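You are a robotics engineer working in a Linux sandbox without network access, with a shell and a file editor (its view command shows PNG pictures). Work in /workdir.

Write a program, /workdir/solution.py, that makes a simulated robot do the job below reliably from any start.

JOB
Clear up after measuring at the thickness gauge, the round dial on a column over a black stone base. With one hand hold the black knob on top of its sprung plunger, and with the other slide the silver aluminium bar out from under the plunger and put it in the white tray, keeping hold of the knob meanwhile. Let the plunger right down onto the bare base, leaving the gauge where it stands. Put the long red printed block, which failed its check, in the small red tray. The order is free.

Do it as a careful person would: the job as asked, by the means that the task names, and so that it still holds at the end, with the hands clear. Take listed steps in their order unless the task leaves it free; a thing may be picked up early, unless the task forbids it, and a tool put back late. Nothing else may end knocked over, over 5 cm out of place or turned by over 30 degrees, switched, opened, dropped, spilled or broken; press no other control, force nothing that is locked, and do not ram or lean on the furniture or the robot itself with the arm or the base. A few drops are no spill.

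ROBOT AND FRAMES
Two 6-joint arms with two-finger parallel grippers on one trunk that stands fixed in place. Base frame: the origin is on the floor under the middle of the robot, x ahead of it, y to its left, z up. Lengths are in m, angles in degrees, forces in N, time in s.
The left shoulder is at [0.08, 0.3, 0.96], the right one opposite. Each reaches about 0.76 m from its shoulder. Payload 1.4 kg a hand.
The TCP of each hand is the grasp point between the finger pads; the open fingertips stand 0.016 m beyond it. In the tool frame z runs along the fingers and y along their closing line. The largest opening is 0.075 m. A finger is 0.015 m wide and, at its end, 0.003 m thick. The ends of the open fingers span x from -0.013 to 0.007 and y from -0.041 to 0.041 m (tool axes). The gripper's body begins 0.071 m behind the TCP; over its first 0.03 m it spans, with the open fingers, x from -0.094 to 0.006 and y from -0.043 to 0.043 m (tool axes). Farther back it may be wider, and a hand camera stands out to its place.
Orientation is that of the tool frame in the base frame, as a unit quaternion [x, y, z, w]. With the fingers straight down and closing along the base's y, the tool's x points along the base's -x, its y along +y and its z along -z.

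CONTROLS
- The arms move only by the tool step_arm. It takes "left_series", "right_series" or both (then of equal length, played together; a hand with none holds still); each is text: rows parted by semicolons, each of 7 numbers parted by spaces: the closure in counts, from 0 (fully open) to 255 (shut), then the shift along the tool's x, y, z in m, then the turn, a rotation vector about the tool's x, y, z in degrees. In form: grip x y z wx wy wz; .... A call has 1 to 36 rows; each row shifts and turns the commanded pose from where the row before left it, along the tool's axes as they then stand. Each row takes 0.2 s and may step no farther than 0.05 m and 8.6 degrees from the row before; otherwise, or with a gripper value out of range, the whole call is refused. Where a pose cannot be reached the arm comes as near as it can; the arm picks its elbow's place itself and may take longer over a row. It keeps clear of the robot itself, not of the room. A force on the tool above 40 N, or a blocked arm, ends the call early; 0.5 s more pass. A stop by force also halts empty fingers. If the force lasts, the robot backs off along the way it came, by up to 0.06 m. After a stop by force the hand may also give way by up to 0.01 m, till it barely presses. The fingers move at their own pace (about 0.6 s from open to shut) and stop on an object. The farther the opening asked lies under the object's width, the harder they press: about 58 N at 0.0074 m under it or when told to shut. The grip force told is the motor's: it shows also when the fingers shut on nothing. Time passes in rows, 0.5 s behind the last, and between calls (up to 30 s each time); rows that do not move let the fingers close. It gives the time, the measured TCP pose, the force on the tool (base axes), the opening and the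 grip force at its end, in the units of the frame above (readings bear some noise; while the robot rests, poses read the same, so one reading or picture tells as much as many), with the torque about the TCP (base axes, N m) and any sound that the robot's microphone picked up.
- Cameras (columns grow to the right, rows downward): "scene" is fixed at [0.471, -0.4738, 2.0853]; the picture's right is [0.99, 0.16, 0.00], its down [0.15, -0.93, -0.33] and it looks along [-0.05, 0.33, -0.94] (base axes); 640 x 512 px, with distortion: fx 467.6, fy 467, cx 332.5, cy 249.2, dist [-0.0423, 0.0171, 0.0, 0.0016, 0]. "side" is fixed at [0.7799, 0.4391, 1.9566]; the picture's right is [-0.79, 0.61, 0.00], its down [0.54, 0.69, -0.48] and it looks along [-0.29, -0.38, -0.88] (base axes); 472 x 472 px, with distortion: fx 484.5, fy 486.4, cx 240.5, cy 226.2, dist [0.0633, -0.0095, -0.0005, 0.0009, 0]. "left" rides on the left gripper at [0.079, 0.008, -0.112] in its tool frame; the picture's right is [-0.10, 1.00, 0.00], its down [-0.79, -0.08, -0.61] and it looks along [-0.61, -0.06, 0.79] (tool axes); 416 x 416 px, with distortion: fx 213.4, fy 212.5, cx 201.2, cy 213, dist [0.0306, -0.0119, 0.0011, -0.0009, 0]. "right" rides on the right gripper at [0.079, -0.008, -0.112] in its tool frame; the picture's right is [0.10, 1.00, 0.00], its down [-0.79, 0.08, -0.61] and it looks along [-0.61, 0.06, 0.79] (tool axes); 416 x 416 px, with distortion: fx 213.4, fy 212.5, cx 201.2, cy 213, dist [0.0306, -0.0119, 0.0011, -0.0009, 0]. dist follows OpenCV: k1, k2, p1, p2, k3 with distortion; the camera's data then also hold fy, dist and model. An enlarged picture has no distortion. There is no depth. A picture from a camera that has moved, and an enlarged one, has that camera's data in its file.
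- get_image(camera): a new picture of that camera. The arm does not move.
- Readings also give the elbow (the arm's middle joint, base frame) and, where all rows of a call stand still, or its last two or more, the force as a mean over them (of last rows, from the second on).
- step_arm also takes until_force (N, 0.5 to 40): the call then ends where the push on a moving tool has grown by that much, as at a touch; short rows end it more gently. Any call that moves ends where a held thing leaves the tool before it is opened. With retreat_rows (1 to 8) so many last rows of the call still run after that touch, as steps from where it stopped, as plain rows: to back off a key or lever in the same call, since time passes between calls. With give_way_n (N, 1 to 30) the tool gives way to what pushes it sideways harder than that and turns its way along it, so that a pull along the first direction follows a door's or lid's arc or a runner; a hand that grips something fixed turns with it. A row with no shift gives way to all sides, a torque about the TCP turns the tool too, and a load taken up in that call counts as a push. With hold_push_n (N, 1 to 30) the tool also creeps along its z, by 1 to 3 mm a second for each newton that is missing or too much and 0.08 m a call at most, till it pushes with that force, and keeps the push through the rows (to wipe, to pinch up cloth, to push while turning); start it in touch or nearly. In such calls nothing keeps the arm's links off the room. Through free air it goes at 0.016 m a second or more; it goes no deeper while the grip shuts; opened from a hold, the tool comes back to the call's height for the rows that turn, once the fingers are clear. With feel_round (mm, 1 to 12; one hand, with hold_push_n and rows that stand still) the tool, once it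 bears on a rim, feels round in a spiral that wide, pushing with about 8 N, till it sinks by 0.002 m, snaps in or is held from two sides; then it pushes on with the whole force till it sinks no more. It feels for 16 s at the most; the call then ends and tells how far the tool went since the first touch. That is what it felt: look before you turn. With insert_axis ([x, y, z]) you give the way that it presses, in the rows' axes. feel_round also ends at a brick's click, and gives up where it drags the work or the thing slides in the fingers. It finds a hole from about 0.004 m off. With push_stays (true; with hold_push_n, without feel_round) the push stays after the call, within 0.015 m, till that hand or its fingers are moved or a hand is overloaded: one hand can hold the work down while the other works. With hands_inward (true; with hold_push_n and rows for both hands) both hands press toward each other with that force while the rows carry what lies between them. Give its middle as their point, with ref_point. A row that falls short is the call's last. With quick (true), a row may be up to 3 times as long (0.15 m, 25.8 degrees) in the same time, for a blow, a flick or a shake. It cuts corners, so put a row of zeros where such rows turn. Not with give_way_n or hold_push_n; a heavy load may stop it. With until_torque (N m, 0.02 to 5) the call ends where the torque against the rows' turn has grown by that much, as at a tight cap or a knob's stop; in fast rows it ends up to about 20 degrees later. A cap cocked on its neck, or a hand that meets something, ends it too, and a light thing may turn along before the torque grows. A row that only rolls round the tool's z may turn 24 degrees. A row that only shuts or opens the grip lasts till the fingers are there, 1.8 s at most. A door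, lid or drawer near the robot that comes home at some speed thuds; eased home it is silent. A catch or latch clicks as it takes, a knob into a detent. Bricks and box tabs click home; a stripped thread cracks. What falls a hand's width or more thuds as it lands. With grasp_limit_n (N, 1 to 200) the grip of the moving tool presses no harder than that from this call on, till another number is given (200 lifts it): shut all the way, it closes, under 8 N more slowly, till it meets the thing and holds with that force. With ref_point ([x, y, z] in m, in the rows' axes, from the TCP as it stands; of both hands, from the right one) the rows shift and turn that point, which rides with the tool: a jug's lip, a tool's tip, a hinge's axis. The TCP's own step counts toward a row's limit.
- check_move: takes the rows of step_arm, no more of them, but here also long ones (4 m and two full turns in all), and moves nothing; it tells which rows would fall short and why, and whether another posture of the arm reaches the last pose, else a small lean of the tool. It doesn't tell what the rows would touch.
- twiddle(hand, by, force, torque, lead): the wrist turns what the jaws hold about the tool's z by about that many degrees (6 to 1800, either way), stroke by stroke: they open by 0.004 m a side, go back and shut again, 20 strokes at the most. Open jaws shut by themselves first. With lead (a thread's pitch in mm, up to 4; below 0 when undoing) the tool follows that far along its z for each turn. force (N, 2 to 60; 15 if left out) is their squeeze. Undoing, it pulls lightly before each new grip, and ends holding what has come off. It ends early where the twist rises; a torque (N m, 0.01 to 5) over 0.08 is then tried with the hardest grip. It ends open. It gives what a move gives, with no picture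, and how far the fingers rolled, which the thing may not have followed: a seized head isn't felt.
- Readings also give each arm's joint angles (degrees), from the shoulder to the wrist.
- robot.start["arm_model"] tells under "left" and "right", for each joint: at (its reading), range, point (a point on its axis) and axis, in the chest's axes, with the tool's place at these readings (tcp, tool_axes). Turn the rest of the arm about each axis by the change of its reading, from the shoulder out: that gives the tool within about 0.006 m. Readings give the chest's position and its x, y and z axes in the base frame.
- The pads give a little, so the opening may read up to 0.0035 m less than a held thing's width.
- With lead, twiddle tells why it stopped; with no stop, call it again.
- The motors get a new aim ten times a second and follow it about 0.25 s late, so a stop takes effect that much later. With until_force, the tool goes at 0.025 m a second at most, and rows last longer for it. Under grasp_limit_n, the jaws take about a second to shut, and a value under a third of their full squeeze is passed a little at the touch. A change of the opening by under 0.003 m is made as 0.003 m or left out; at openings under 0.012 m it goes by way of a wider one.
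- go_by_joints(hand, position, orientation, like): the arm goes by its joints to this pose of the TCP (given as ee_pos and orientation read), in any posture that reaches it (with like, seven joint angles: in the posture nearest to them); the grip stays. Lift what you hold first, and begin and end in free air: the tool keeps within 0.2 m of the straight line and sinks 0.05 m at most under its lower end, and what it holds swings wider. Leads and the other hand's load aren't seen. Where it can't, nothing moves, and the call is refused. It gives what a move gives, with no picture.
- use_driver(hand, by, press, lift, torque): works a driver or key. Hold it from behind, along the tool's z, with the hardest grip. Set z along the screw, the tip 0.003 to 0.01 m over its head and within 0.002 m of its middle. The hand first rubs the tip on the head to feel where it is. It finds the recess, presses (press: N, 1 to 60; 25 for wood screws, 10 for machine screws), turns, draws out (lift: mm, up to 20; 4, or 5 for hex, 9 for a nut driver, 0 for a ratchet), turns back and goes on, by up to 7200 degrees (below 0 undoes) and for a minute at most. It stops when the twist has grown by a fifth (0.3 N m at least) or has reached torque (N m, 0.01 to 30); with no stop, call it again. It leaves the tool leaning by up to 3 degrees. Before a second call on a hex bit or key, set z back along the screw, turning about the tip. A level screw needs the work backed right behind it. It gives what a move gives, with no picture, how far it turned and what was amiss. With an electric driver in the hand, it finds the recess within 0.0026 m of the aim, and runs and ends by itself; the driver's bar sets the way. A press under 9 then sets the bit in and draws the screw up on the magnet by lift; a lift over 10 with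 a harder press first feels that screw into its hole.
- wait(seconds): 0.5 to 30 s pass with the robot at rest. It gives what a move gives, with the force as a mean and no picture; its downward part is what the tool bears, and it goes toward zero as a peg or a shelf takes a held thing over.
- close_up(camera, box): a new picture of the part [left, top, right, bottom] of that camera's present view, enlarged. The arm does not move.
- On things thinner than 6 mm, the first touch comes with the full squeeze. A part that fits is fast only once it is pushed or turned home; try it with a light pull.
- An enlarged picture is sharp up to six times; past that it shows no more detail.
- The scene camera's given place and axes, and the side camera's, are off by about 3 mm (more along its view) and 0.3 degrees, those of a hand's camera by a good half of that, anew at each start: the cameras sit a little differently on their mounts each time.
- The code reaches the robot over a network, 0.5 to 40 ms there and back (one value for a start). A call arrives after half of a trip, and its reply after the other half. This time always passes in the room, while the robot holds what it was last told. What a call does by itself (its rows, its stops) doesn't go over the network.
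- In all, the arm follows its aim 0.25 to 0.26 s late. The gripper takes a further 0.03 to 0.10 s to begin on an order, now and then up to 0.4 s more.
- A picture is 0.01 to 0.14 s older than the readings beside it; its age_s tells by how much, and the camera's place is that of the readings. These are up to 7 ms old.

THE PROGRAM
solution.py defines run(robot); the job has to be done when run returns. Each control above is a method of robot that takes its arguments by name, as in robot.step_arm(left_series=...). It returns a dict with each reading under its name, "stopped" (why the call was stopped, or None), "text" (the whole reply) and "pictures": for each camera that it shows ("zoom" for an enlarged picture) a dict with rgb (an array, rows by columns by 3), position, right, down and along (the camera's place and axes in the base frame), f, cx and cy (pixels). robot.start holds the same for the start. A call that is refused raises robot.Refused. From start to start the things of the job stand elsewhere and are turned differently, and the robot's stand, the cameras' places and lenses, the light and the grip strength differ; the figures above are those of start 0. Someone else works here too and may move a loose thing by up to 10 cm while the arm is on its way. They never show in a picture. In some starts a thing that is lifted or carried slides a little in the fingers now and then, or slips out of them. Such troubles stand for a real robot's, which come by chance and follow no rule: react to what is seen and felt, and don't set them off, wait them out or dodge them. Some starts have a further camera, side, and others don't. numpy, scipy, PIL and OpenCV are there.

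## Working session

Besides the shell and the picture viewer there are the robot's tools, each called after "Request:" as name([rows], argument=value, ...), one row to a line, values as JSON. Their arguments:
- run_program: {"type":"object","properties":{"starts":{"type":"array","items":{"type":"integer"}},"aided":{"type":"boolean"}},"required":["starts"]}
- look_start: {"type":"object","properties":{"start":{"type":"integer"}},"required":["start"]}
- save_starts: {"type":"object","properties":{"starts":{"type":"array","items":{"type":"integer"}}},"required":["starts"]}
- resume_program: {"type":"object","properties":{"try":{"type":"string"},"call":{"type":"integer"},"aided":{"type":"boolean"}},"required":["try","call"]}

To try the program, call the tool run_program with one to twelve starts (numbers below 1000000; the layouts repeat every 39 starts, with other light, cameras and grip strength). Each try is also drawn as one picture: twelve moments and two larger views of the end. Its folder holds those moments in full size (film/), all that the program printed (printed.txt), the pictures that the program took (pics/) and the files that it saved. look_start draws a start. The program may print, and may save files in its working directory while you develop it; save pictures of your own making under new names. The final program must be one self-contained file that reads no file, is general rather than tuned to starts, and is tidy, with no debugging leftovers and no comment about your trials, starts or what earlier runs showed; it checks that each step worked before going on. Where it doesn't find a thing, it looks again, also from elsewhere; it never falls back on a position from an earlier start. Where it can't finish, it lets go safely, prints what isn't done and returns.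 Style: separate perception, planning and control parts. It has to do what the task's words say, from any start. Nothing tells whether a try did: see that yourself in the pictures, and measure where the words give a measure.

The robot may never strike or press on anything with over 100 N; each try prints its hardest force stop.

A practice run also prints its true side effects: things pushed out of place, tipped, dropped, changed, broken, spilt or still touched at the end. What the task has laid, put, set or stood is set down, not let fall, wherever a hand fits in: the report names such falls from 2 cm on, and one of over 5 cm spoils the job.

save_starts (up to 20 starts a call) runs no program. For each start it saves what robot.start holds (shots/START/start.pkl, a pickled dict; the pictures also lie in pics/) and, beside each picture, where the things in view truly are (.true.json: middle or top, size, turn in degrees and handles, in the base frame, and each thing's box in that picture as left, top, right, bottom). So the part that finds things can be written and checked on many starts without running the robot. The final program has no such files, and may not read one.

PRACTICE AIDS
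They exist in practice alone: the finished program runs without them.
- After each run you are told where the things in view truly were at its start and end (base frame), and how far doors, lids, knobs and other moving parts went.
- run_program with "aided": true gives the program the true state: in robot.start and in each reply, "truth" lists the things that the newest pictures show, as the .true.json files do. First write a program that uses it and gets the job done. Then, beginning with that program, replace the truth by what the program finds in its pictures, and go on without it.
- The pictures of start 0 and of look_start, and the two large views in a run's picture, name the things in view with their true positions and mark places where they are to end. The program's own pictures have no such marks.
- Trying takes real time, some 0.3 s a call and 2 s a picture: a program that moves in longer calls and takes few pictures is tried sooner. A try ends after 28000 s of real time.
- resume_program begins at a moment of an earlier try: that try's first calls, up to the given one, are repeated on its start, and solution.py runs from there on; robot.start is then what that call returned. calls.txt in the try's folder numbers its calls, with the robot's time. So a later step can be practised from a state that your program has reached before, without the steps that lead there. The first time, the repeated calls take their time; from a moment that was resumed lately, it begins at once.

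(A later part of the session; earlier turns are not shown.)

View /workdir/view/a.png

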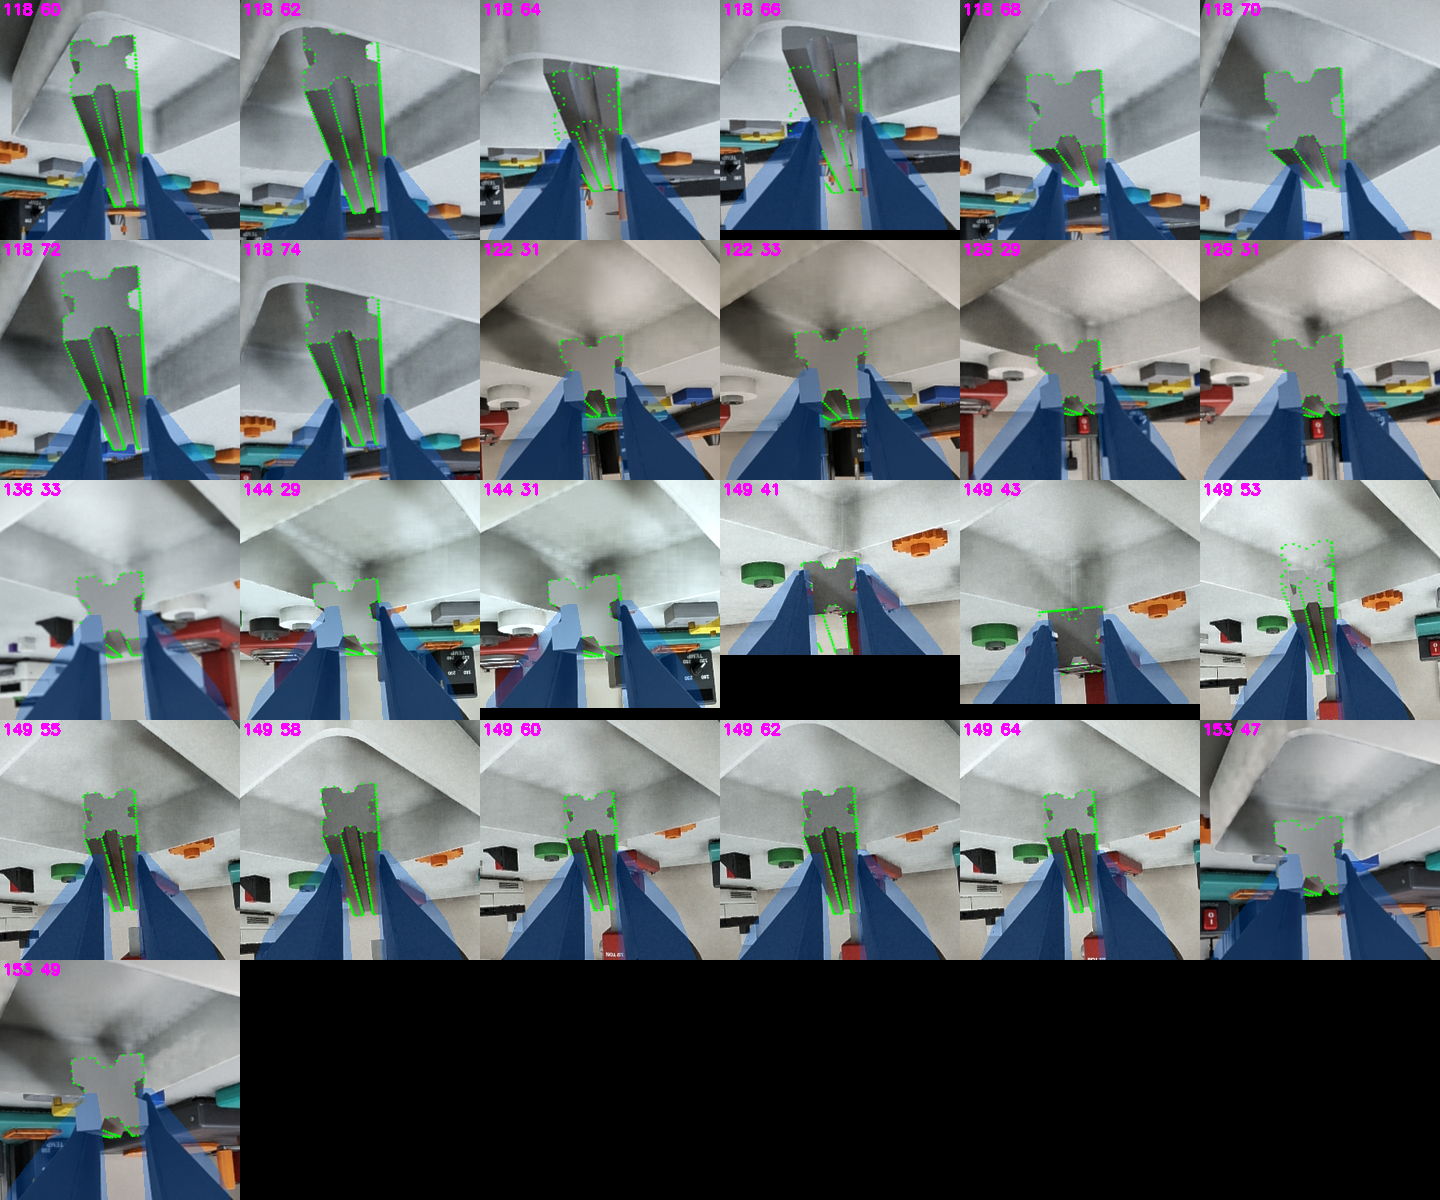

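```bash
cd /workdir/dev; wc -l src/*; cat mk.sh; cat src/10_geometry.py
```

```text
  316 src/10_geometry.py
  144 src/15_arm.py
  225 src/20_picture.py
   77 src/25_search.py
  237 src/30_eyes.py
  140 src/40_paths.py
  252 src/45_plans.py
  170 src/50_control.py
  449 src/60_job.py
 2010 total
#!/bin/bash
cd /workdir/dev; if [ "$1" = final ]; then cat src/*.py > ../solution.py; else cat src/*.py hooks.py > ../solution.py; fi; python -c "import ast;ast.parse(open('/workdir/solution.py').read())"; wc -l ../solution.py
import collections
import contextlib
import itertools

import cv2
import numpy as np
from scipy.spatial.transform import Rotation

# ======================================================================================
# Geometry: poses, solids and the shapes of the things
# ======================================================================================

BENCH = 0.86                       # height of the bench top
X, Y, Z = np.eye(3)


def turn(axis, degrees):
    """Rotation matrix about a unit axis."""
    return cv2.Rodrigues(np.radians(degrees) * np.asarray(axis, float))[0]


def pose(rotation=np.eye(3), place=(0, 0, 0)):
    T = np.eye(4)
    T[:3, :3], T[:3, 3] = rotation, place
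    return T


def standing(x, y, yaw, z=BENCH):
    return pose(turn(Z, yaw), (x, y, z))


def inverse(T):
    return pose(T[:3, :3].T, -T[:3, :3].T @ T[:3, 3])


def apply(T, points):
    return np.asarray(points) @ T[:3, :3].T + T[:3, 3]


def shifted(T, shift):
    return pose(T[:3, :3], T[:3, 3] + shift)


def swivel(point, degrees):
    """A turn about the upright line through a point."""
    rotation = turn(Z, degrees)
    return pose(rotation, point - rotation @ point)


def yaw_of(T):
    return np.degrees(np.arctan2(T[1, 0], T[0, 0]))


def difference(A, B):
    """The shift (m) and the rotation vector (degrees) that lead from A to B, in base axes."""
    spin = Rotation.from_matrix(B[:3, :3] @ A[:3, :3].T).as_rotvec()
    return B[:3, 3] - A[:3, 3], np.degrees(spin)


def apart(A, B):
    shift, spin = difference(A, B)
    return np.linalg.norm(shift), np.linalg.norm(spin)


def moved(T, shift, spin):
    return pose(turn(spin, 1) @ T[:3, :3], T[:3, 3] + shift)


def between(A, B, share):
    shift, spin = difference(A, B)
    return moved(A, share * shift, share * spin)


def along_line(a, b, spacing):
    """Evenly spread points on a line, each with the line's direction."""
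    a, b = np.asarray(a, float), np.asarray(b, float)
    length = np.linalg.norm(b - a)
    count = max(1, int(length / spacing))
    points = a + np.outer((np.arange(count) + 0.5) / count, b - a)
    return np.hstack([points, np.tile((b - a) / length, (count, 1))])


def along_outline(half_x, half_y, radius, z, spacing):
    """Points and directions round a level rectangle with rounded corners (or a circle)."""
    samples = []
    cx, cy = half_x - radius, half_y - radius
    centres = np.array([(cx, cy, z), (-cx, cy, z), (-cx, -cy, z), (cx, -cy, z)])
    count = max(1, int(radius * np.pi / 2 / spacing))
    for k in range(4):
        angle = (k + (np.arange(count) + 0.5) / count) * np.pi / 2
        out = np.stack([np.cos(angle), np.sin(angle), 0 * angle], 1)
        samples.append(np.hstack([centres[k] + radius * out, np.cross(Z, out)]))
        side = radius * turn(Z, 90 * (k + 1))[:, 0]
        a, b = centres[k] + side, centres[(k + 1) % 4] + side
        if np.linalg.norm(b - a) > spacing:
            samples.append(along_line(a, b, spacing))
    return np.vstack(samples)


class Box:
    """A box, given by its extents in the frame of its thing, or in a frame set in that."""

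    def __init__(self, x, y, z, drawn=True, frame=np.eye(4)):
        extent = np.array([x, y, z], float)
        self.frame = frame @ pose(place=extent.mean(1))
        self.half = (extent[:, 1] - extent[:, 0]) / 2
        self.drawn = drawn

    def corners(self):
        return apply(self.frame, self.half * list(itertools.product((-1, 1), repeat=3)))

    def excess(self, p):
        return np.abs(p) - self.half

    def distance(self, points):
        over = self.excess(apply(inverse(self.frame), points))
        return np.linalg.norm(np.maximum(over, 0), axis=1) + np.minimum(over.max(1), 0)

    def passage(self, eye, rays, half):
        """Where rays from the eye enter and leave, as shares of their length."""
        a, b = (-half - eye) / rays, (half - eye) / rays
        return np.minimum(a, b).max(1), np.maximum(a, b).min(1)

    def hides(self, eye, points):
        to_own = inverse(self.frame)
        eye = apply(to_own, eye)
        rays = apply(to_own, points) - eye + 1e-9
        enter, leave = self.passage(eye, rays, np.maximum(self.half - 0.0003, 0.0002))
        return (enter < leave) & (enter < 1) & (leave > 0)

    def own_edges(self, eye, spacing):
        lines = []
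        for axis in range(3):
            for signs in itertools.product((-1, 1), repeat=2):
                middle = np.insert(signs, axis, 0) * self.half
                reach = np.eye(3)[axis] * max(self.half[axis] - 0.0015, 0.0005)
                lines.append(along_line(middle - reach, middle + reach, spacing))
        return np.vstack(lines)

    def edges(self, eye, spacing):
        own = self.own_edges(apply(inverse(self.frame), eye), spacing)
        return np.hstack([apply(self.frame, own[:, :3]), own[:, 3:] @ self.frame[:3, :3].T])


class Cylinder(Box):
    """A cylinder, upright unless it is given another rotation."""

    def __init__(self, centre, radius, length, rotation=np.eye(3)):
        self.frame = pose(rotation, centre)
        self.half = np.array([radius, radius, length / 2])
        self.drawn = True

    def excess(self, p):
        return np.stack([np.hypot(p[:, 0], p[:, 1]), np.abs(p[:, 2])], 1) - self.half[1:]

    def passage(self, eye, rays, half):
        enter, leave = super().passage(eye, rays, half)
        a, b = (rays[:, :2] ** 2).sum(1), rays[:, :2] @ eye[:2]
        root = np.sqrt(np.maximum(b * b - a * (eye[:2] @ eye[:2] - half[0] ** 2), 0))
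        return np.maximum(enter, (-b - root) / a), np.minimum(leave, (-b + root) / a)

    def own_edges(self, eye, spacing):
        radius, _, end = self.half
        lines = [along_outline(radius, radius, radius, z, spacing) for z in (-end, end)]
        away = np.hypot(eye[0], eye[1])
        if away > radius:
            for sign in (-1, 1):
                angle = np.arctan2(eye[1], eye[0]) + sign * np.arccos(radius / away)
                at = radius * np.array([np.cos(angle), np.sin(angle), 0])
                lines.append(along_line(at - end * Z, at + end * Z, spacing))
        return np.vstack(lines)


class Wire(Box):
    """A line through some points; it shows, but hides nothing."""

    def __init__(self, points):
        self.frame, self.points, self.drawn = pose(), points, True

    def hides(self, eye, points):
        return np.zeros(len(points), bool)

    def own_edges(self, eye, spacing):
        return np.vstack([along_line(a, b, spacing) for a, b in zip(self.points, self.points[1:])])


class Fillet:
    """A rounded edge that runs level round a rectangle with rounded corners."""

    def __init__(self, half_x, half_y, rounding, z, radius):
        self.outline, self.radius = (half_x - radius, half_y - radius, rounding - radius, z), radius

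    def edges(self, eye, spacing):
        line = along_outline(*self.outline, spacing)
        aside = np.cross(line[:, 3:], line[:, :3] - eye)
        aside = np.pad(self.radius * aside / np.linalg.norm(aside, axis=1, keepdims=True), ((0, 0), (0, 3)))
        return np.vstack([line + aside, line - aside]) if self.radius else line


class Flanks:
    """The upright silhouettes of a wall that runs round a rectangle with rounded corners."""

    def __init__(self, half_x, half_y, rounding, low, high):
        self.ring, self.rise = along_outline(half_x, half_y, rounding, low, 0.001)[:, :3], (high - low) * Z

    def edges(self, eye, spacing):
        rays = self.ring - eye
        bearing = np.arctan2(rays @ np.cross(Z, eye), -rays[:, :2] @ eye[:2])
        return np.vstack([along_line(at, at + self.rise, spacing)
                          for at in self.ring[[bearing.argmin(), bearing.argmax()]]])


class Thing:
    """Solids and further visible outlines, with a pose whose origin is the middle of the foot."""

    def __init__(self, name, colour, size, solids, outlines=()):
        self.name, self.colour, self.size = name, colour, np.array(size)
        self.solids, self.outlines = solids, list(outlines)
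        self.pose = None

    def at(self, T):
        other = Thing(self.name, self.colour, self.size, self.solids, self.outlines)
        other.pose = T
        return other

    @property
    def middle(self):
        return apply(self.pose, self.size[2] / 2 * Z)

    def resting(self, z=BENCH):
        """The thing as it would lie on a level surface right under it."""
        return self.at(standing(*self.middle[:2], yaw_of(self.pose), z))

    def corners(self):
        return apply(self.pose, np.vstack([solid.corners() for solid in self.solids]))

    def distance(self, points):
        own = apply(inverse(self.pose), points)
        return np.min([solid.distance(own) for solid in self.solids], axis=0)

    def hides(self, eye, points):
        to_own = inverse(self.pose)
        eye, own = apply(to_own, eye), apply(to_own, points)
        return np.any([solid.hides(eye, own) for solid in self.solids], axis=0)

    def edges(self, eye, spacing):
        """Points on all edges that could show from the eye, and the edges' directions there."""
        eye = apply(inverse(self.pose), eye)
        parts = [solid for solid in self.solids if solid.drawn] + self.outlines
        own = np.vstack([part.edges(eye, spacing) for part in parts])
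        return apply(self.pose, own[:, :3]), own[:, 3:] @ self.pose[:3, :3].T


def lies_in(thing, tray):
    """Whether a thing lies flat on the floor of a tray."""
    own = apply(inverse(tray.pose), thing.corners())
    return (np.abs(own[:, :2]) < tray.size[:2] / 2 + 0.002).all() and own[:, 2].max() < thing.size[2] + 0.01


def is_over(thing, other):
    """Whether the middle of a thing is over the footprint of another."""
    return bool((np.abs(apply(inverse(other.pose), thing.middle)[:2]) < other.size[:2] / 2).all())


def tray(name, colour, size, wall, rounding, foot, floor_shows):
    a, b, height = size[0] / 2, size[1] / 2, size[2]
    upright = (foot, height - wall / 4)
    solids = [Box((foot - a, a - foot), (foot - b, b - foot), (0, TRAY_FLOOR), False)]
    ring = np.array([(a, rounding - b), (a, b - rounding), (a - rounding, b), (rounding - a, b)])
    ring = np.vstack([ring, -ring])
    for start, (dx, dy) in zip(ring, np.roll(ring, -1, 0) - ring):
        frame = standing(*start, np.degrees(np.arctan2(dy, dx)), 0)
        solids.append(Box((0, np.hypot(dx, dy)), (0, wall), upright, False, frame))
    outlines = [Fillet(a, b, rounding, height - wall / 2, wall / 2), Fillet(a, b, rounding, foot, foot),
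                Flanks(a, b, rounding, *upright)]
    if floor_shows:
        outlines.append(Fillet(a - wall, b - wall, rounding - wall, TRAY_FLOOR, 0))
    return Thing(name, colour, size, solids, outlines)


def slotted_bar(length, width):
    """A square bar with a tapering slot along each side."""
    end, half = length / 2, width / 2
    side = half * np.array([(0, -1, 1), (0, -0.355, 1), (0, -0.2, 0.7), (0, 0.2, 0.7), (0, 0.355, 1)])
    profile = np.vstack([side @ turn(X, 90 * k) for k in range(4)]) + half * Z
    outlines = [Wire(np.vstack([profile, profile[:1]]) + x * X) for x in (-end, end)]
    outlines += [Wire([point - end * X, point + end * X]) for k, point in enumerate(profile) if k % 5 not in (2, 3)]
    return Thing("bar", "pale", (length, width, width), [Box((-end, end), (-half, half), (0, width), False)], outlines)


# The gauge's x points from the dial's face to the column. Its plunger is a thing of its
# own, with the origin under the foot.
STONE = 0.04                       # height of the gauge's base
PLUNGER_X = -0.033
KNOB_HEIGHT = 0.2045               # of the knob's middle over the plunger's foot
KNOB_WIDTH = 0.022
PLUNGER_TRAVEL = 0.04
GAUGE = Thing("gauge", "black", (0.16, 0.11, 0.23), [
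    Box((-0.08, 0.08), (-0.055, 0.055), (0, STONE)),
    Cylinder((0.056, 0, 0.135), 0.009, 0.19),                             # column
    Box((-0.021, 0.07), (-0.013, 0.013), (0.152, 0.1715)),                # arm
    Box((0.014, 0.046), (-0.011, 0.011), (0.17, 0.184), False),           # power switch
    Cylinder((-0.034, 0, 0.16), 0.0382, 0.026, turn(Y, 90)),              # dial
    Box((-0.0478, -0.047), (-0.0265, 0.0265), (0.16, 0.182)),             # display
    Box((-0.053, -0.047), (-0.009, 0.009), (0.137, 0.149), False)])       # zero button
PLUNGER = Thing("plunger", "black", (KNOB_WIDTH, KNOB_WIDTH, 0.214), [
    Cylinder((0, 0, 0.0015), 0.004, 0.003),
    Cylinder((0, 0, 0.1), 0.0023, 0.192),
    Cylinder((0, 0, KNOB_HEIGHT), 0.0109, 0.018)])
BAR = slotted_bar(0.12, 0.02)
BLOCK = Thing("block", "red", (0.07, 0.04, 0.025), [Box((-0.035, 0.035), (-0.02, 0.02), (0, 0.025))])
TRAY_WALL, TRAY_FLOOR = 0.0023, 0.003
WHITE_TRAY = tray("white tray", "pale", (0.13, 0.11, 0.0396), 0.0018, 0.0098, 0.0023, False)
RED_TRAY = tray("red tray", "red", (0.08, 0.056, 0.026), TRAY_WALL, 0.0057, 0.0022, True)
```

```bash
cd /workdir/dev; cat src/15_arm.py src/20_picture.py
```

```text
# ======================================================================================
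# Geometry: the arms
# ======================================================================================

JOINT_LOW = np.array([-148, -88, 15, -88, 2, -118.0])          # the elbow's: just short of straight
JOINT_HIGH = np.array([173, 118, 175, 88, 178, 118.0])
UPPER_ARM, FOREARM, WRIST = np.array([0, 0, 0.264]), np.array([0.245, 0, 0.06]), np.array([0.074, 0, 0])
SHOULDER_OFFSET = 0.02
WRIST_TO_TCP = np.array([0.044, 0, 0.1663])
LEVEL_TOOL = np.array([[0, 0, 1.0], [0, 1, 0], [-1, 0, 0]])    # fingers ahead, camera below
OPEN = 0.075
PAD = np.array([-0.002, 0, 0.008])                             # middle of the fingers' ends

# A finger's outline in the tool frame: x, z and its thickness there.
FINGER = 0.001 * np.array([(-9, 16, 3), (6, 16, 3), (7, 0, 5.5), (8, -10, 8), (9, -25, 15), (12, -42, 18),
                           (10, -70, 20), (-40, -70, 20), (-90, -70, 12), (-88, -55, 10), (-64, -45, 9),
                           (-44, -31, 7), (-31, -18, 5), (-16, 6, 4)])
# The rest of the hand as spheres in the tool frame: x, y, z and radius.
PALM = 0.001 * np.array([(x, y, -82, 12) for x in (-83, -50, -17) for y in (-40, -14, 14, 40)]
                        + [(-44, 0, z, 32) for z in (-112, -138, -166)] + [(-86, 0, -105, 17)])
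CAMERA_STALK = 0.001 * np.array([(x, 0, -123, 12) for x in (0, 20, 40, 60)]
                                + [(90, y, -123, 16) for y in (-9, 9)])
# The open fingers as a hand's camera sees them.
SILHOUETTE = 0.001 * np.array([(4.9, 52, -25.6), (5.6, 45, -10.5), (5.7, 40.1, 15.8), (5.3, 37.7, 15.6),
                               (-5, 37.6, 15.6), (-15.9, 37.8, 4.4), (-32.7, 38.4, -18.1)])
FINGERS = Thing("fingers", "black", (0, 0, 0), [Wire(SILHOUETTE * (1, side, 1)) for side in (-1, 1)])


def tool_rotation(heading, pitch, roll=0.0):
    """Fingers pointing along a compass heading, pitched down from the level, and rolled."""
    return turn(Z, heading) @ turn(Y, pitch) @ turn(X, roll) @ LEVEL_TOOL


def heading_and_pitch(T):
    """Of a tool whose fingers close along a level line."""
    ahead = np.cross(T[:3, 1], Z)
    return np.degrees([np.arctan2(ahead[1], ahead[0]), np.arctan2(-T[2, 2], T[:3, 2] @ ahead)])


def backed(T, distance):
    """A pose of such a tool moved level, against its heading."""
    return shifted(T, distance * np.cross(Z, T[:3, 1]))


def finger_points(outline, opening, side):
    """The inner and outer face of one finger in the tool frame."""
    x, z, thickness = outline.T
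    return np.vstack([np.stack([x, side * (opening / 2 + out * thickness), z], 1) for out in (0, 1)])


def as_spheres(points):
    return np.pad(points, ((0, 0), (0, 1)))


def hand_spheres(opening, spacing=0.009, padding=0.0):
    """The hand in the tool frame; the padding goes round all of it but the fingers."""
    rim = np.vstack([np.linspace(a, b, int(np.hypot(*(b - a)[:2]) / spacing) + 1, endpoint=False)
                     for a, b in zip(FINGER, np.roll(FINGER, -1, 0))])
    fingers = np.vstack([finger_points(rim, opening, side) for side in (-1, 1)])
    return np.vstack([as_spheres(fingers), np.vstack([PALM, CAMERA_STALK]) + (0, 0, 0, padding)])


def carried(T, spheres):
    return np.hstack([apply(T, spheres[:, :3]), spheres[:, 3:]])


class Arm:
    """Kinematics of one arm; joint angles are the six moving ones as read, in degrees. Its
    errors are the six joints' offsets, a shift of the whole arm and a turn of the tool."""

    def __init__(self, side, errors=np.zeros(12)):
        self.side, self.errors = side, errors
        self.mirror = -1 if side == "left" else 1
        self.root = np.array([0.06, -0.3 * self.mirror, 0.96]) + errors[6:9]
        self.skew = turn(errors[9:], 1)

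    def links(self, q):
        """Shoulder, elbow, the wrist's two joints, the wrist motor's axis, and the tool's pose."""
        q = q + self.errors[:6]
        R = turn(Z, self.mirror * q[0])
        shoulder = self.root + SHOULDER_OFFSET * R[:, 0]
        elbow = shoulder + R @ turn(Y, q[1]) @ UPPER_ARM
        bend = elbow + R @ turn(Y, q[1] + q[2] - 90) @ FOREARM
        R = R @ turn(Y, q[1] + q[2] + q[3] - 90)
        wrist = bend + R @ WRIST
        tool = R @ turn(Z, self.mirror * (90 - q[4])) @ turn(X, self.mirror * q[5]) @ LEVEL_TOOL
        return shoulder, elbow, bend, wrist, R[:, 2], pose(tool @ self.skew, wrist + tool @ WRIST_TO_TCP)

    def tool(self, q):
        return self.links(q)[-1]

    def joints(self, T):
        """The joint angles for a pose of the tool; where the arm is too short, the elbow's is out of range."""
        tool = T[:3, :3] @ self.skew.T
        wrist = T[:3, 3] - tool @ WRIST_TO_TCP - self.root
        heading = np.degrees(np.arctan2(wrist[1], wrist[0]))
        N = turn(Z, -heading) @ tool @ LEVEL_TOOL.T
        pitch, swing = np.arctan2(-N[2, 0], N[0, 0]), np.arcsin(np.clip(N[1, 0], -1, 1))
        out = np.hypot(*wrist[:2]) - SHOULDER_OFFSET - WRIST[0] * np.cos(pitch)
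        up = wrist[2] + WRIST[0] * np.sin(pitch)
        a, b = np.linalg.norm(UPPER_ARM), np.linalg.norm(FOREARM)
        cosine = (out * out + up * up - a * a - b * b) / (2 * a * b)
        fold = np.arccos(np.clip(cosine, -1, 1)) - max(cosine - 1, 0)
        lean = np.arctan2(out, up) - np.arctan2(b * np.sin(fold), a + b * np.cos(fold))
        elbow = fold + np.arctan2(FOREARM[2], FOREARM[0])
        q = np.degrees([0, lean, elbow, pitch - lean - elbow + np.pi / 2, np.pi / 2 - self.mirror * swing,
                        self.mirror * np.arctan2(-N[1, 2], N[1, 1])])
        q[0] = self.mirror * heading
        return q - self.errors[:6]

    def link_angles(self, q):
        """The angles at which the links truly stand while the motors read q."""
        return Arm(self.side).joints(self.tool(q))

    def nudged(self, q, goal, weights, steps):
        """Joint angles near q that bring the tool closer to a goal. The weights rate what it
        misses the goal by, the steps are changes of the joints that count as much."""
        def miss(angles):
            return weights @ np.concatenate(difference(self.tool(angles), goal))

        now = miss(q)
        slopes = np.array([(now - miss(q + 0.1 * step)) / 0.1 for step in np.diag(steps)]).T
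        return q + steps * np.linalg.solve(slopes.T @ slopes + np.eye(6), slopes.T @ now)

    def heading_to(self, point):
        return np.degrees(np.arctan2(*(point - self.root)[1::-1]))

    def link_spheres(self, q):
        """Spheres round the arm from the shoulder to the wrist."""
        shoulder, elbow, bend, wrist, motor, _ = self.links(q)
        centres = np.vstack([np.linspace(shoulder, elbow, 6), np.linspace(elbow, bend, 7)[1:],
                             (bend + wrist) / 2, wrist + 0.056 * motor])
        return np.hstack([centres, np.array([[0.045] * 4 + [0.055] * 4 + [0.042] * 4 + [0.042, 0.04]]).T])

    def spheres(self, q, hand):
        """Spheres round the whole arm; hand holds those of the hand, in the tool frame."""
        return np.vstack([carried(self.tool(q), hand), self.link_spheres(q)])


def joint_room(q):
    """Degrees left to the nearest end of a joint's range."""
    return -np.inf if q is None else min((q - JOINT_LOW).min(), (JOINT_HIGH - q).min())


# ======================================================================================
# Perception: pictures, and fitting the shapes to the edges in them
# ======================================================================================

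FAINT = 0.012                      # slope of log brightness per pixel that half counts as an edge


def sample(image, uv):
    """Bilinear values of an image at a two-dimensional array of pixel positions."""
    return cv2.remap(image, uv.astype(np.float32), None, cv2.INTER_LINEAR)


class Picture:
    """An undistorted picture with its camera."""

    def __init__(self, data):
        self.rgb = np.asarray(data["rgb"])
        self.eye = np.array(data["position"], float)
        self.axes = np.array([data["right"], data["down"], data["along"]], float)
        self.f = data["f"]
        self.centre = np.array([data["cx"], data["cy"]]) - 0.5
        self.size = np.array(self.rgb.shape[1::-1])
        self.covered = np.zeros(self.rgb.shape[:2], np.uint8)
        self._slopes, self._fields = None, {}

    def move(self, T):
        self.eye, self.axes = apply(T, self.eye), self.axes @ T[:3, :3].T

    def depth(self, points):
        return (points - self.eye) @ self.axes[2]

    def project(self, points):
        own = (points - self.eye) @ self.axes.T
        return self.centre + self.f * own[..., :2] / np.maximum(own[..., 2:], 0.01)

    def on_level(self, uv, z):
        """The points at height z that show at these pixels."""
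        uv = np.asarray(uv, float)
        rays = (uv - self.centre) / self.f @ self.axes[:2] + self.axes[2]
        return self.eye + rays * (z - self.eye[2]) / rays[..., 2:]

    def fill(self, mask, points, value=1):
        """Paints the convex hull of some points."""
        hull = cv2.convexHull(np.round(self.project(points)).astype(np.int32))
        cv2.fillConvexPoly(mask, hull, value)

    def shows(self, points, border=3):
        """Which points lie in the picture and are not covered by the robot."""
        uv = np.round(self.project(points)).astype(int)
        inside = (uv >= border).all(1) & (uv < self.size - border).all(1) & (self.depth(points) > 0.02)
        uv = np.clip(uv, 0, self.size - 1)
        return inside & (self.covered[uv[:, 1], uv[:, 0]] == 0)

    @property
    def slopes(self):
        """Slopes of each colour's log brightness along the columns and along the rows."""
        if self._slopes is None:
            level = cv2.GaussianBlur(np.log(self.rgb.astype(np.float32) + 25), (0, 0), 0.8)
            self._slopes = [cv2.Sobel(level, -1, 1 - k, k, scale=0.125) for k in (0, 1)]
        return self._slopes

    def edge_field(self, blur):
        """Thinned edges as blurred vectors of doubled angle; plain texture averages out in it."""
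        if not self._fields:
            gx, gy = self.slopes
            doubled = np.dstack([(gx * gx - gy * gy).mean(2), (2 * gx * gy).mean(2)])
            doubled = cv2.GaussianBlur(doubled, (0, 0), 0.7)
            power = np.linalg.norm(doubled, axis=2) + 1e-12
            angle = np.arctan2(doubled[..., 1], doubled[..., 0]) / 2
            grid = np.dstack(np.meshgrid(*map(np.arange, self.size)))
            across = np.dstack([np.cos(angle), np.sin(angle)])
            crest = (power >= sample(power, grid + across)) & (power >= sample(power, grid - across))
            self._fields[0] = doubled * (crest / (power + FAINT ** 2))[..., None]
        if blur not in self._fields:
            self._fields[blur] = cv2.GaussianBlur(self._fields[0], (0, 0), blur) * np.float32(2.5 * blur)
        return self._fields[blur]

    def edges_across(self, uv, normals, reach):
        """Offsets and strengths (0 to 1) of the edges that cross short lines along the normals."""
        offsets = np.arange(-reach, reach + 0.1, 0.5)
        tangents = normals[:, ::-1] * (1, -1)
        line = uv[:, None] + offsets[:, None] * normals[:, None]
        gx, gy = (sum(sample(g, line + k * tangents[:, None]) for k in (-1.5, 0, 1.5)) / 3 for g in self.slopes)
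        nx, ny = normals[:, 0, None, None], normals[:, 1, None, None]
        across = np.sqrt(((gx * nx + gy * ny) ** 2).mean(2))
        lengthwise = np.sqrt(((gx * ny - gy * nx) ** 2).mean(2))
        before, here, after = across[:, :-2], across[:, 1:-1], across[:, 2:]
        power = np.maximum(here - 1.5 * lengthwise[:, 1:-1], 0) ** 2
        strength = power / (power + FAINT ** 2) * ((here >= before) & (here > after))
        fine = 0.25 * (after - before) / np.maximum(2 * here - before - after, 1e-9)
        return offsets[1:-1] + np.clip(fine, -0.25, 0.25), strength


class Freedoms:
    """Ways in which some of the fitted things may move together. Each row of twists is a
    shift (m) and a rotation vector (degrees) about the pivot, as large as is to be expected."""

    def __init__(self, members, pivot, twists):
        self.members, self.pivot, self.twists = list(members), np.asarray(pivot), np.atleast_2d(twists)

    def motion(self, amounts):
        twist = amounts @ self.twists
        rotation = turn(twist[3:], 1)
        return pose(rotation, self.pivot - rotation @ self.pivot + twist[:3])

    def velocities(self, points):
        return self.twists[:, :3] + np.cross(np.radians(self.twists[:, 3:]), (points - self.pivot)[:, None])


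def sliding(members, pivot, spread, spread_yaw):
    """The freedoms of things that lie on a level surface."""
    return Freedoms(members, pivot, np.diag([spread, spread, 0, 0, 0, spread_yaw])[[0, 1, 5]])


def floating(members, pivot, spread, spread_turn):
    return Freedoms(members, pivot, np.diag([spread] * 3 + [spread_turn] * 3))


class Fit:
    """Moves things within their freedoms until their edges lie on those of a picture.
    Afterwards .things holds them as found, .seen how many points of each one's edges are in
    view, and .support which share of these the picture bears out."""

    def __init__(self, picture, things, freedoms, blockers=()):
        self.picture, self.start, self.freedoms, self.blockers = picture, things, freedoms, list(blockers)
        ends = np.cumsum([0] + [len(group.twists) for group in freedoms])
        self.slices = [slice(a, b) for a, b in zip(ends, ends[1:])]
        self.amounts, self.certainty = np.zeros(ends[-1]), np.eye(ends[-1])
        self.things, self.score = things, 0.0
        self.support, self.seen = np.zeros(len(things)), np.zeros(len(things), int)

    def placed(self, amounts):
        poses = [thing.pose for thing in self.start]
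        for group, part in zip(self.freedoms, self.slices):
            motion = group.motion(amounts[part])
            for k in group.members:
                poses[k] = motion @ poses[k]
        return [thing.at(T) for thing, T in zip(self.start, poses)]

    def linearised(self, amounts, spacing):
        """Visible edge points: pixel, normal, owner, and the pixel's change with each amount."""
        picture, things = self.picture, self.placed(amounts)
        parts = [thing.edges(picture.eye, spacing * max(picture.depth(thing.middle), 0.08) / picture.f)
                 for thing in things]
        points, directions = (np.vstack(column) for column in zip(*parts))
        owner = np.repeat(np.arange(len(things)), [len(part[0]) for part in parts])
        uv = picture.project(points)
        tangents = (picture.project(points + 1e-4 * directions) - uv) * (picture.depth(points) / picture.f)[:, None]
        length = np.linalg.norm(tangents, axis=1)
        keep = picture.shows(points) & (np.diff(np.cumsum(np.minimum(length / 0.5e-4, 1)) // 1, prepend=0) > 0)
        for thing in things + self.blockers:
            keep[keep] = ~thing.hides(picture.eye, points[keep])
        points, uv, owner = points[keep], uv[keep], owner[keep]
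        normals = (tangents[keep] / length[keep, None])[:, ::-1] * (1, -1)
        change = np.zeros((len(uv), 2, len(amounts)))
        for group, part in zip(self.freedoms, self.slices):
            own = np.isin(owner, group.members)
            nudged = picture.project(points[own, None] + 0.01 * group.velocities(points[own]))
            change[own, :, part] = (nudged - uv[own, None]).transpose(0, 2, 1) / 0.01
        return uv, normals, owner, change

    def guesses(self, count):
        """The best few amounts from a random search that narrows over ever sharper edges."""
        uv, normals, _, change = self.linearised(self.amounts, 7)
        if len(uv) < 10:
            return []
        random = np.random.default_rng(0)
        pick = random.permutation(len(uv))[:220]
        uv, normals, change = uv[pick], normals[pick], change[pick]
        doubled = np.stack([normals[:, 0] ** 2 - normals[:, 1] ** 2, 2 * normals[:, 0] * normals[:, 1]], 1)
        across = np.einsum("ni,nik->nk", normals, change)
        stiffness, ways = np.linalg.eigh(across.T @ across / len(uv))
        pixels = np.sqrt(np.maximum(stiffness, 1e-9))
        flat = change.reshape(-1, len(self.amounts)).T.astype(np.float32)

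        def rate(amounts, blur):
            at = uv.astype(np.float32) + (amounts.astype(np.float32) @ flat).reshape(len(amounts), -1, 2)
            value = np.einsum("mni,ni->m", sample(self.picture.edge_field(blur), at), doubled) / len(uv)
            return value - 0.004 * (amounts ** 2).sum(1)

        def best(amounts, blur, most):
            order = amounts[np.argsort(-rate(amounts, blur))[:1500]]
            kept = []
            while len(order) and len(kept) < most:
                kept.append(order[0])
                order = order[np.linalg.norm((order - order[0]) @ ways * pixels, axis=1) > blur]
            return np.array(kept)

        blurs = [blur for blur in (8, 5, 3, 2, 1.5) if blur <= max(pixels.max() / 2, 2)]
        kept = best(1.3 * random.standard_normal((8000, len(self.amounts))), blurs[0], 80)
        for blur, most in zip(np.repeat(blurs, 2), itertools.chain((60, 40, 30), itertools.repeat(20))):
            steps = random.standard_normal((4000, len(self.amounts))) * np.minimum(0.6 * blur / pixels, 0.6)
            kept = best(np.vstack([kept, kept[np.arange(4000) % len(kept)] + steps @ ways.T]), blur, most)
        return kept[:count]

    def refined(self, amounts, widths):
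        """A copy whose edges are drawn onto the picture's, counting those within a narrowing width."""
        result = Fit(self.picture, self.start, self.freedoms, self.blockers)
        for width in widths:
            uv, normals, owner, change = self.linearised(amounts, 4)
            if len(uv) < 10:
                return result
            offsets, strength = self.picture.edges_across(uv, normals, np.ceil(3 * width + 1))
            across = np.einsum("ni,nik->nk", normals, change)
            step = np.zeros(len(amounts))
            for _ in range(4):
                near = strength * np.exp(-0.5 * ((offsets - (across @ step)[:, None]) / width) ** 2)
                total = near.sum(1)
                aim = (near * offsets).sum(1) / (total + 1e-9)
                weighted = across.T * (total / (total + 0.25)) * 0.1 / width ** 2
                certainty = weighted @ across + np.eye(len(step))
                step = np.linalg.solve(certainty, weighted @ aim - amounts)
            amounts = amounts + step
        found = near.max(1)
        result.amounts, result.certainty, result.things = amounts, certainty, self.placed(amounts)
        result.seen = np.bincount(owner, minlength=len(self.start))
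        result.support = np.bincount(owner, found, len(self.start)) / np.maximum(result.seen, 1)
        result.score = found.sum() / (len(found) + 10) - 0.003 * amounts @ amounts
        return result

    def solved(self, tries=5):
        results = [self.refined(guess, (3, 2, 1.3)) for guess in [self.amounts, *self.guesses(tries)]]
        return self.refined(max(results, key=lambda result: result.score).amounts, (1.3, 1.0, 1.0))
```

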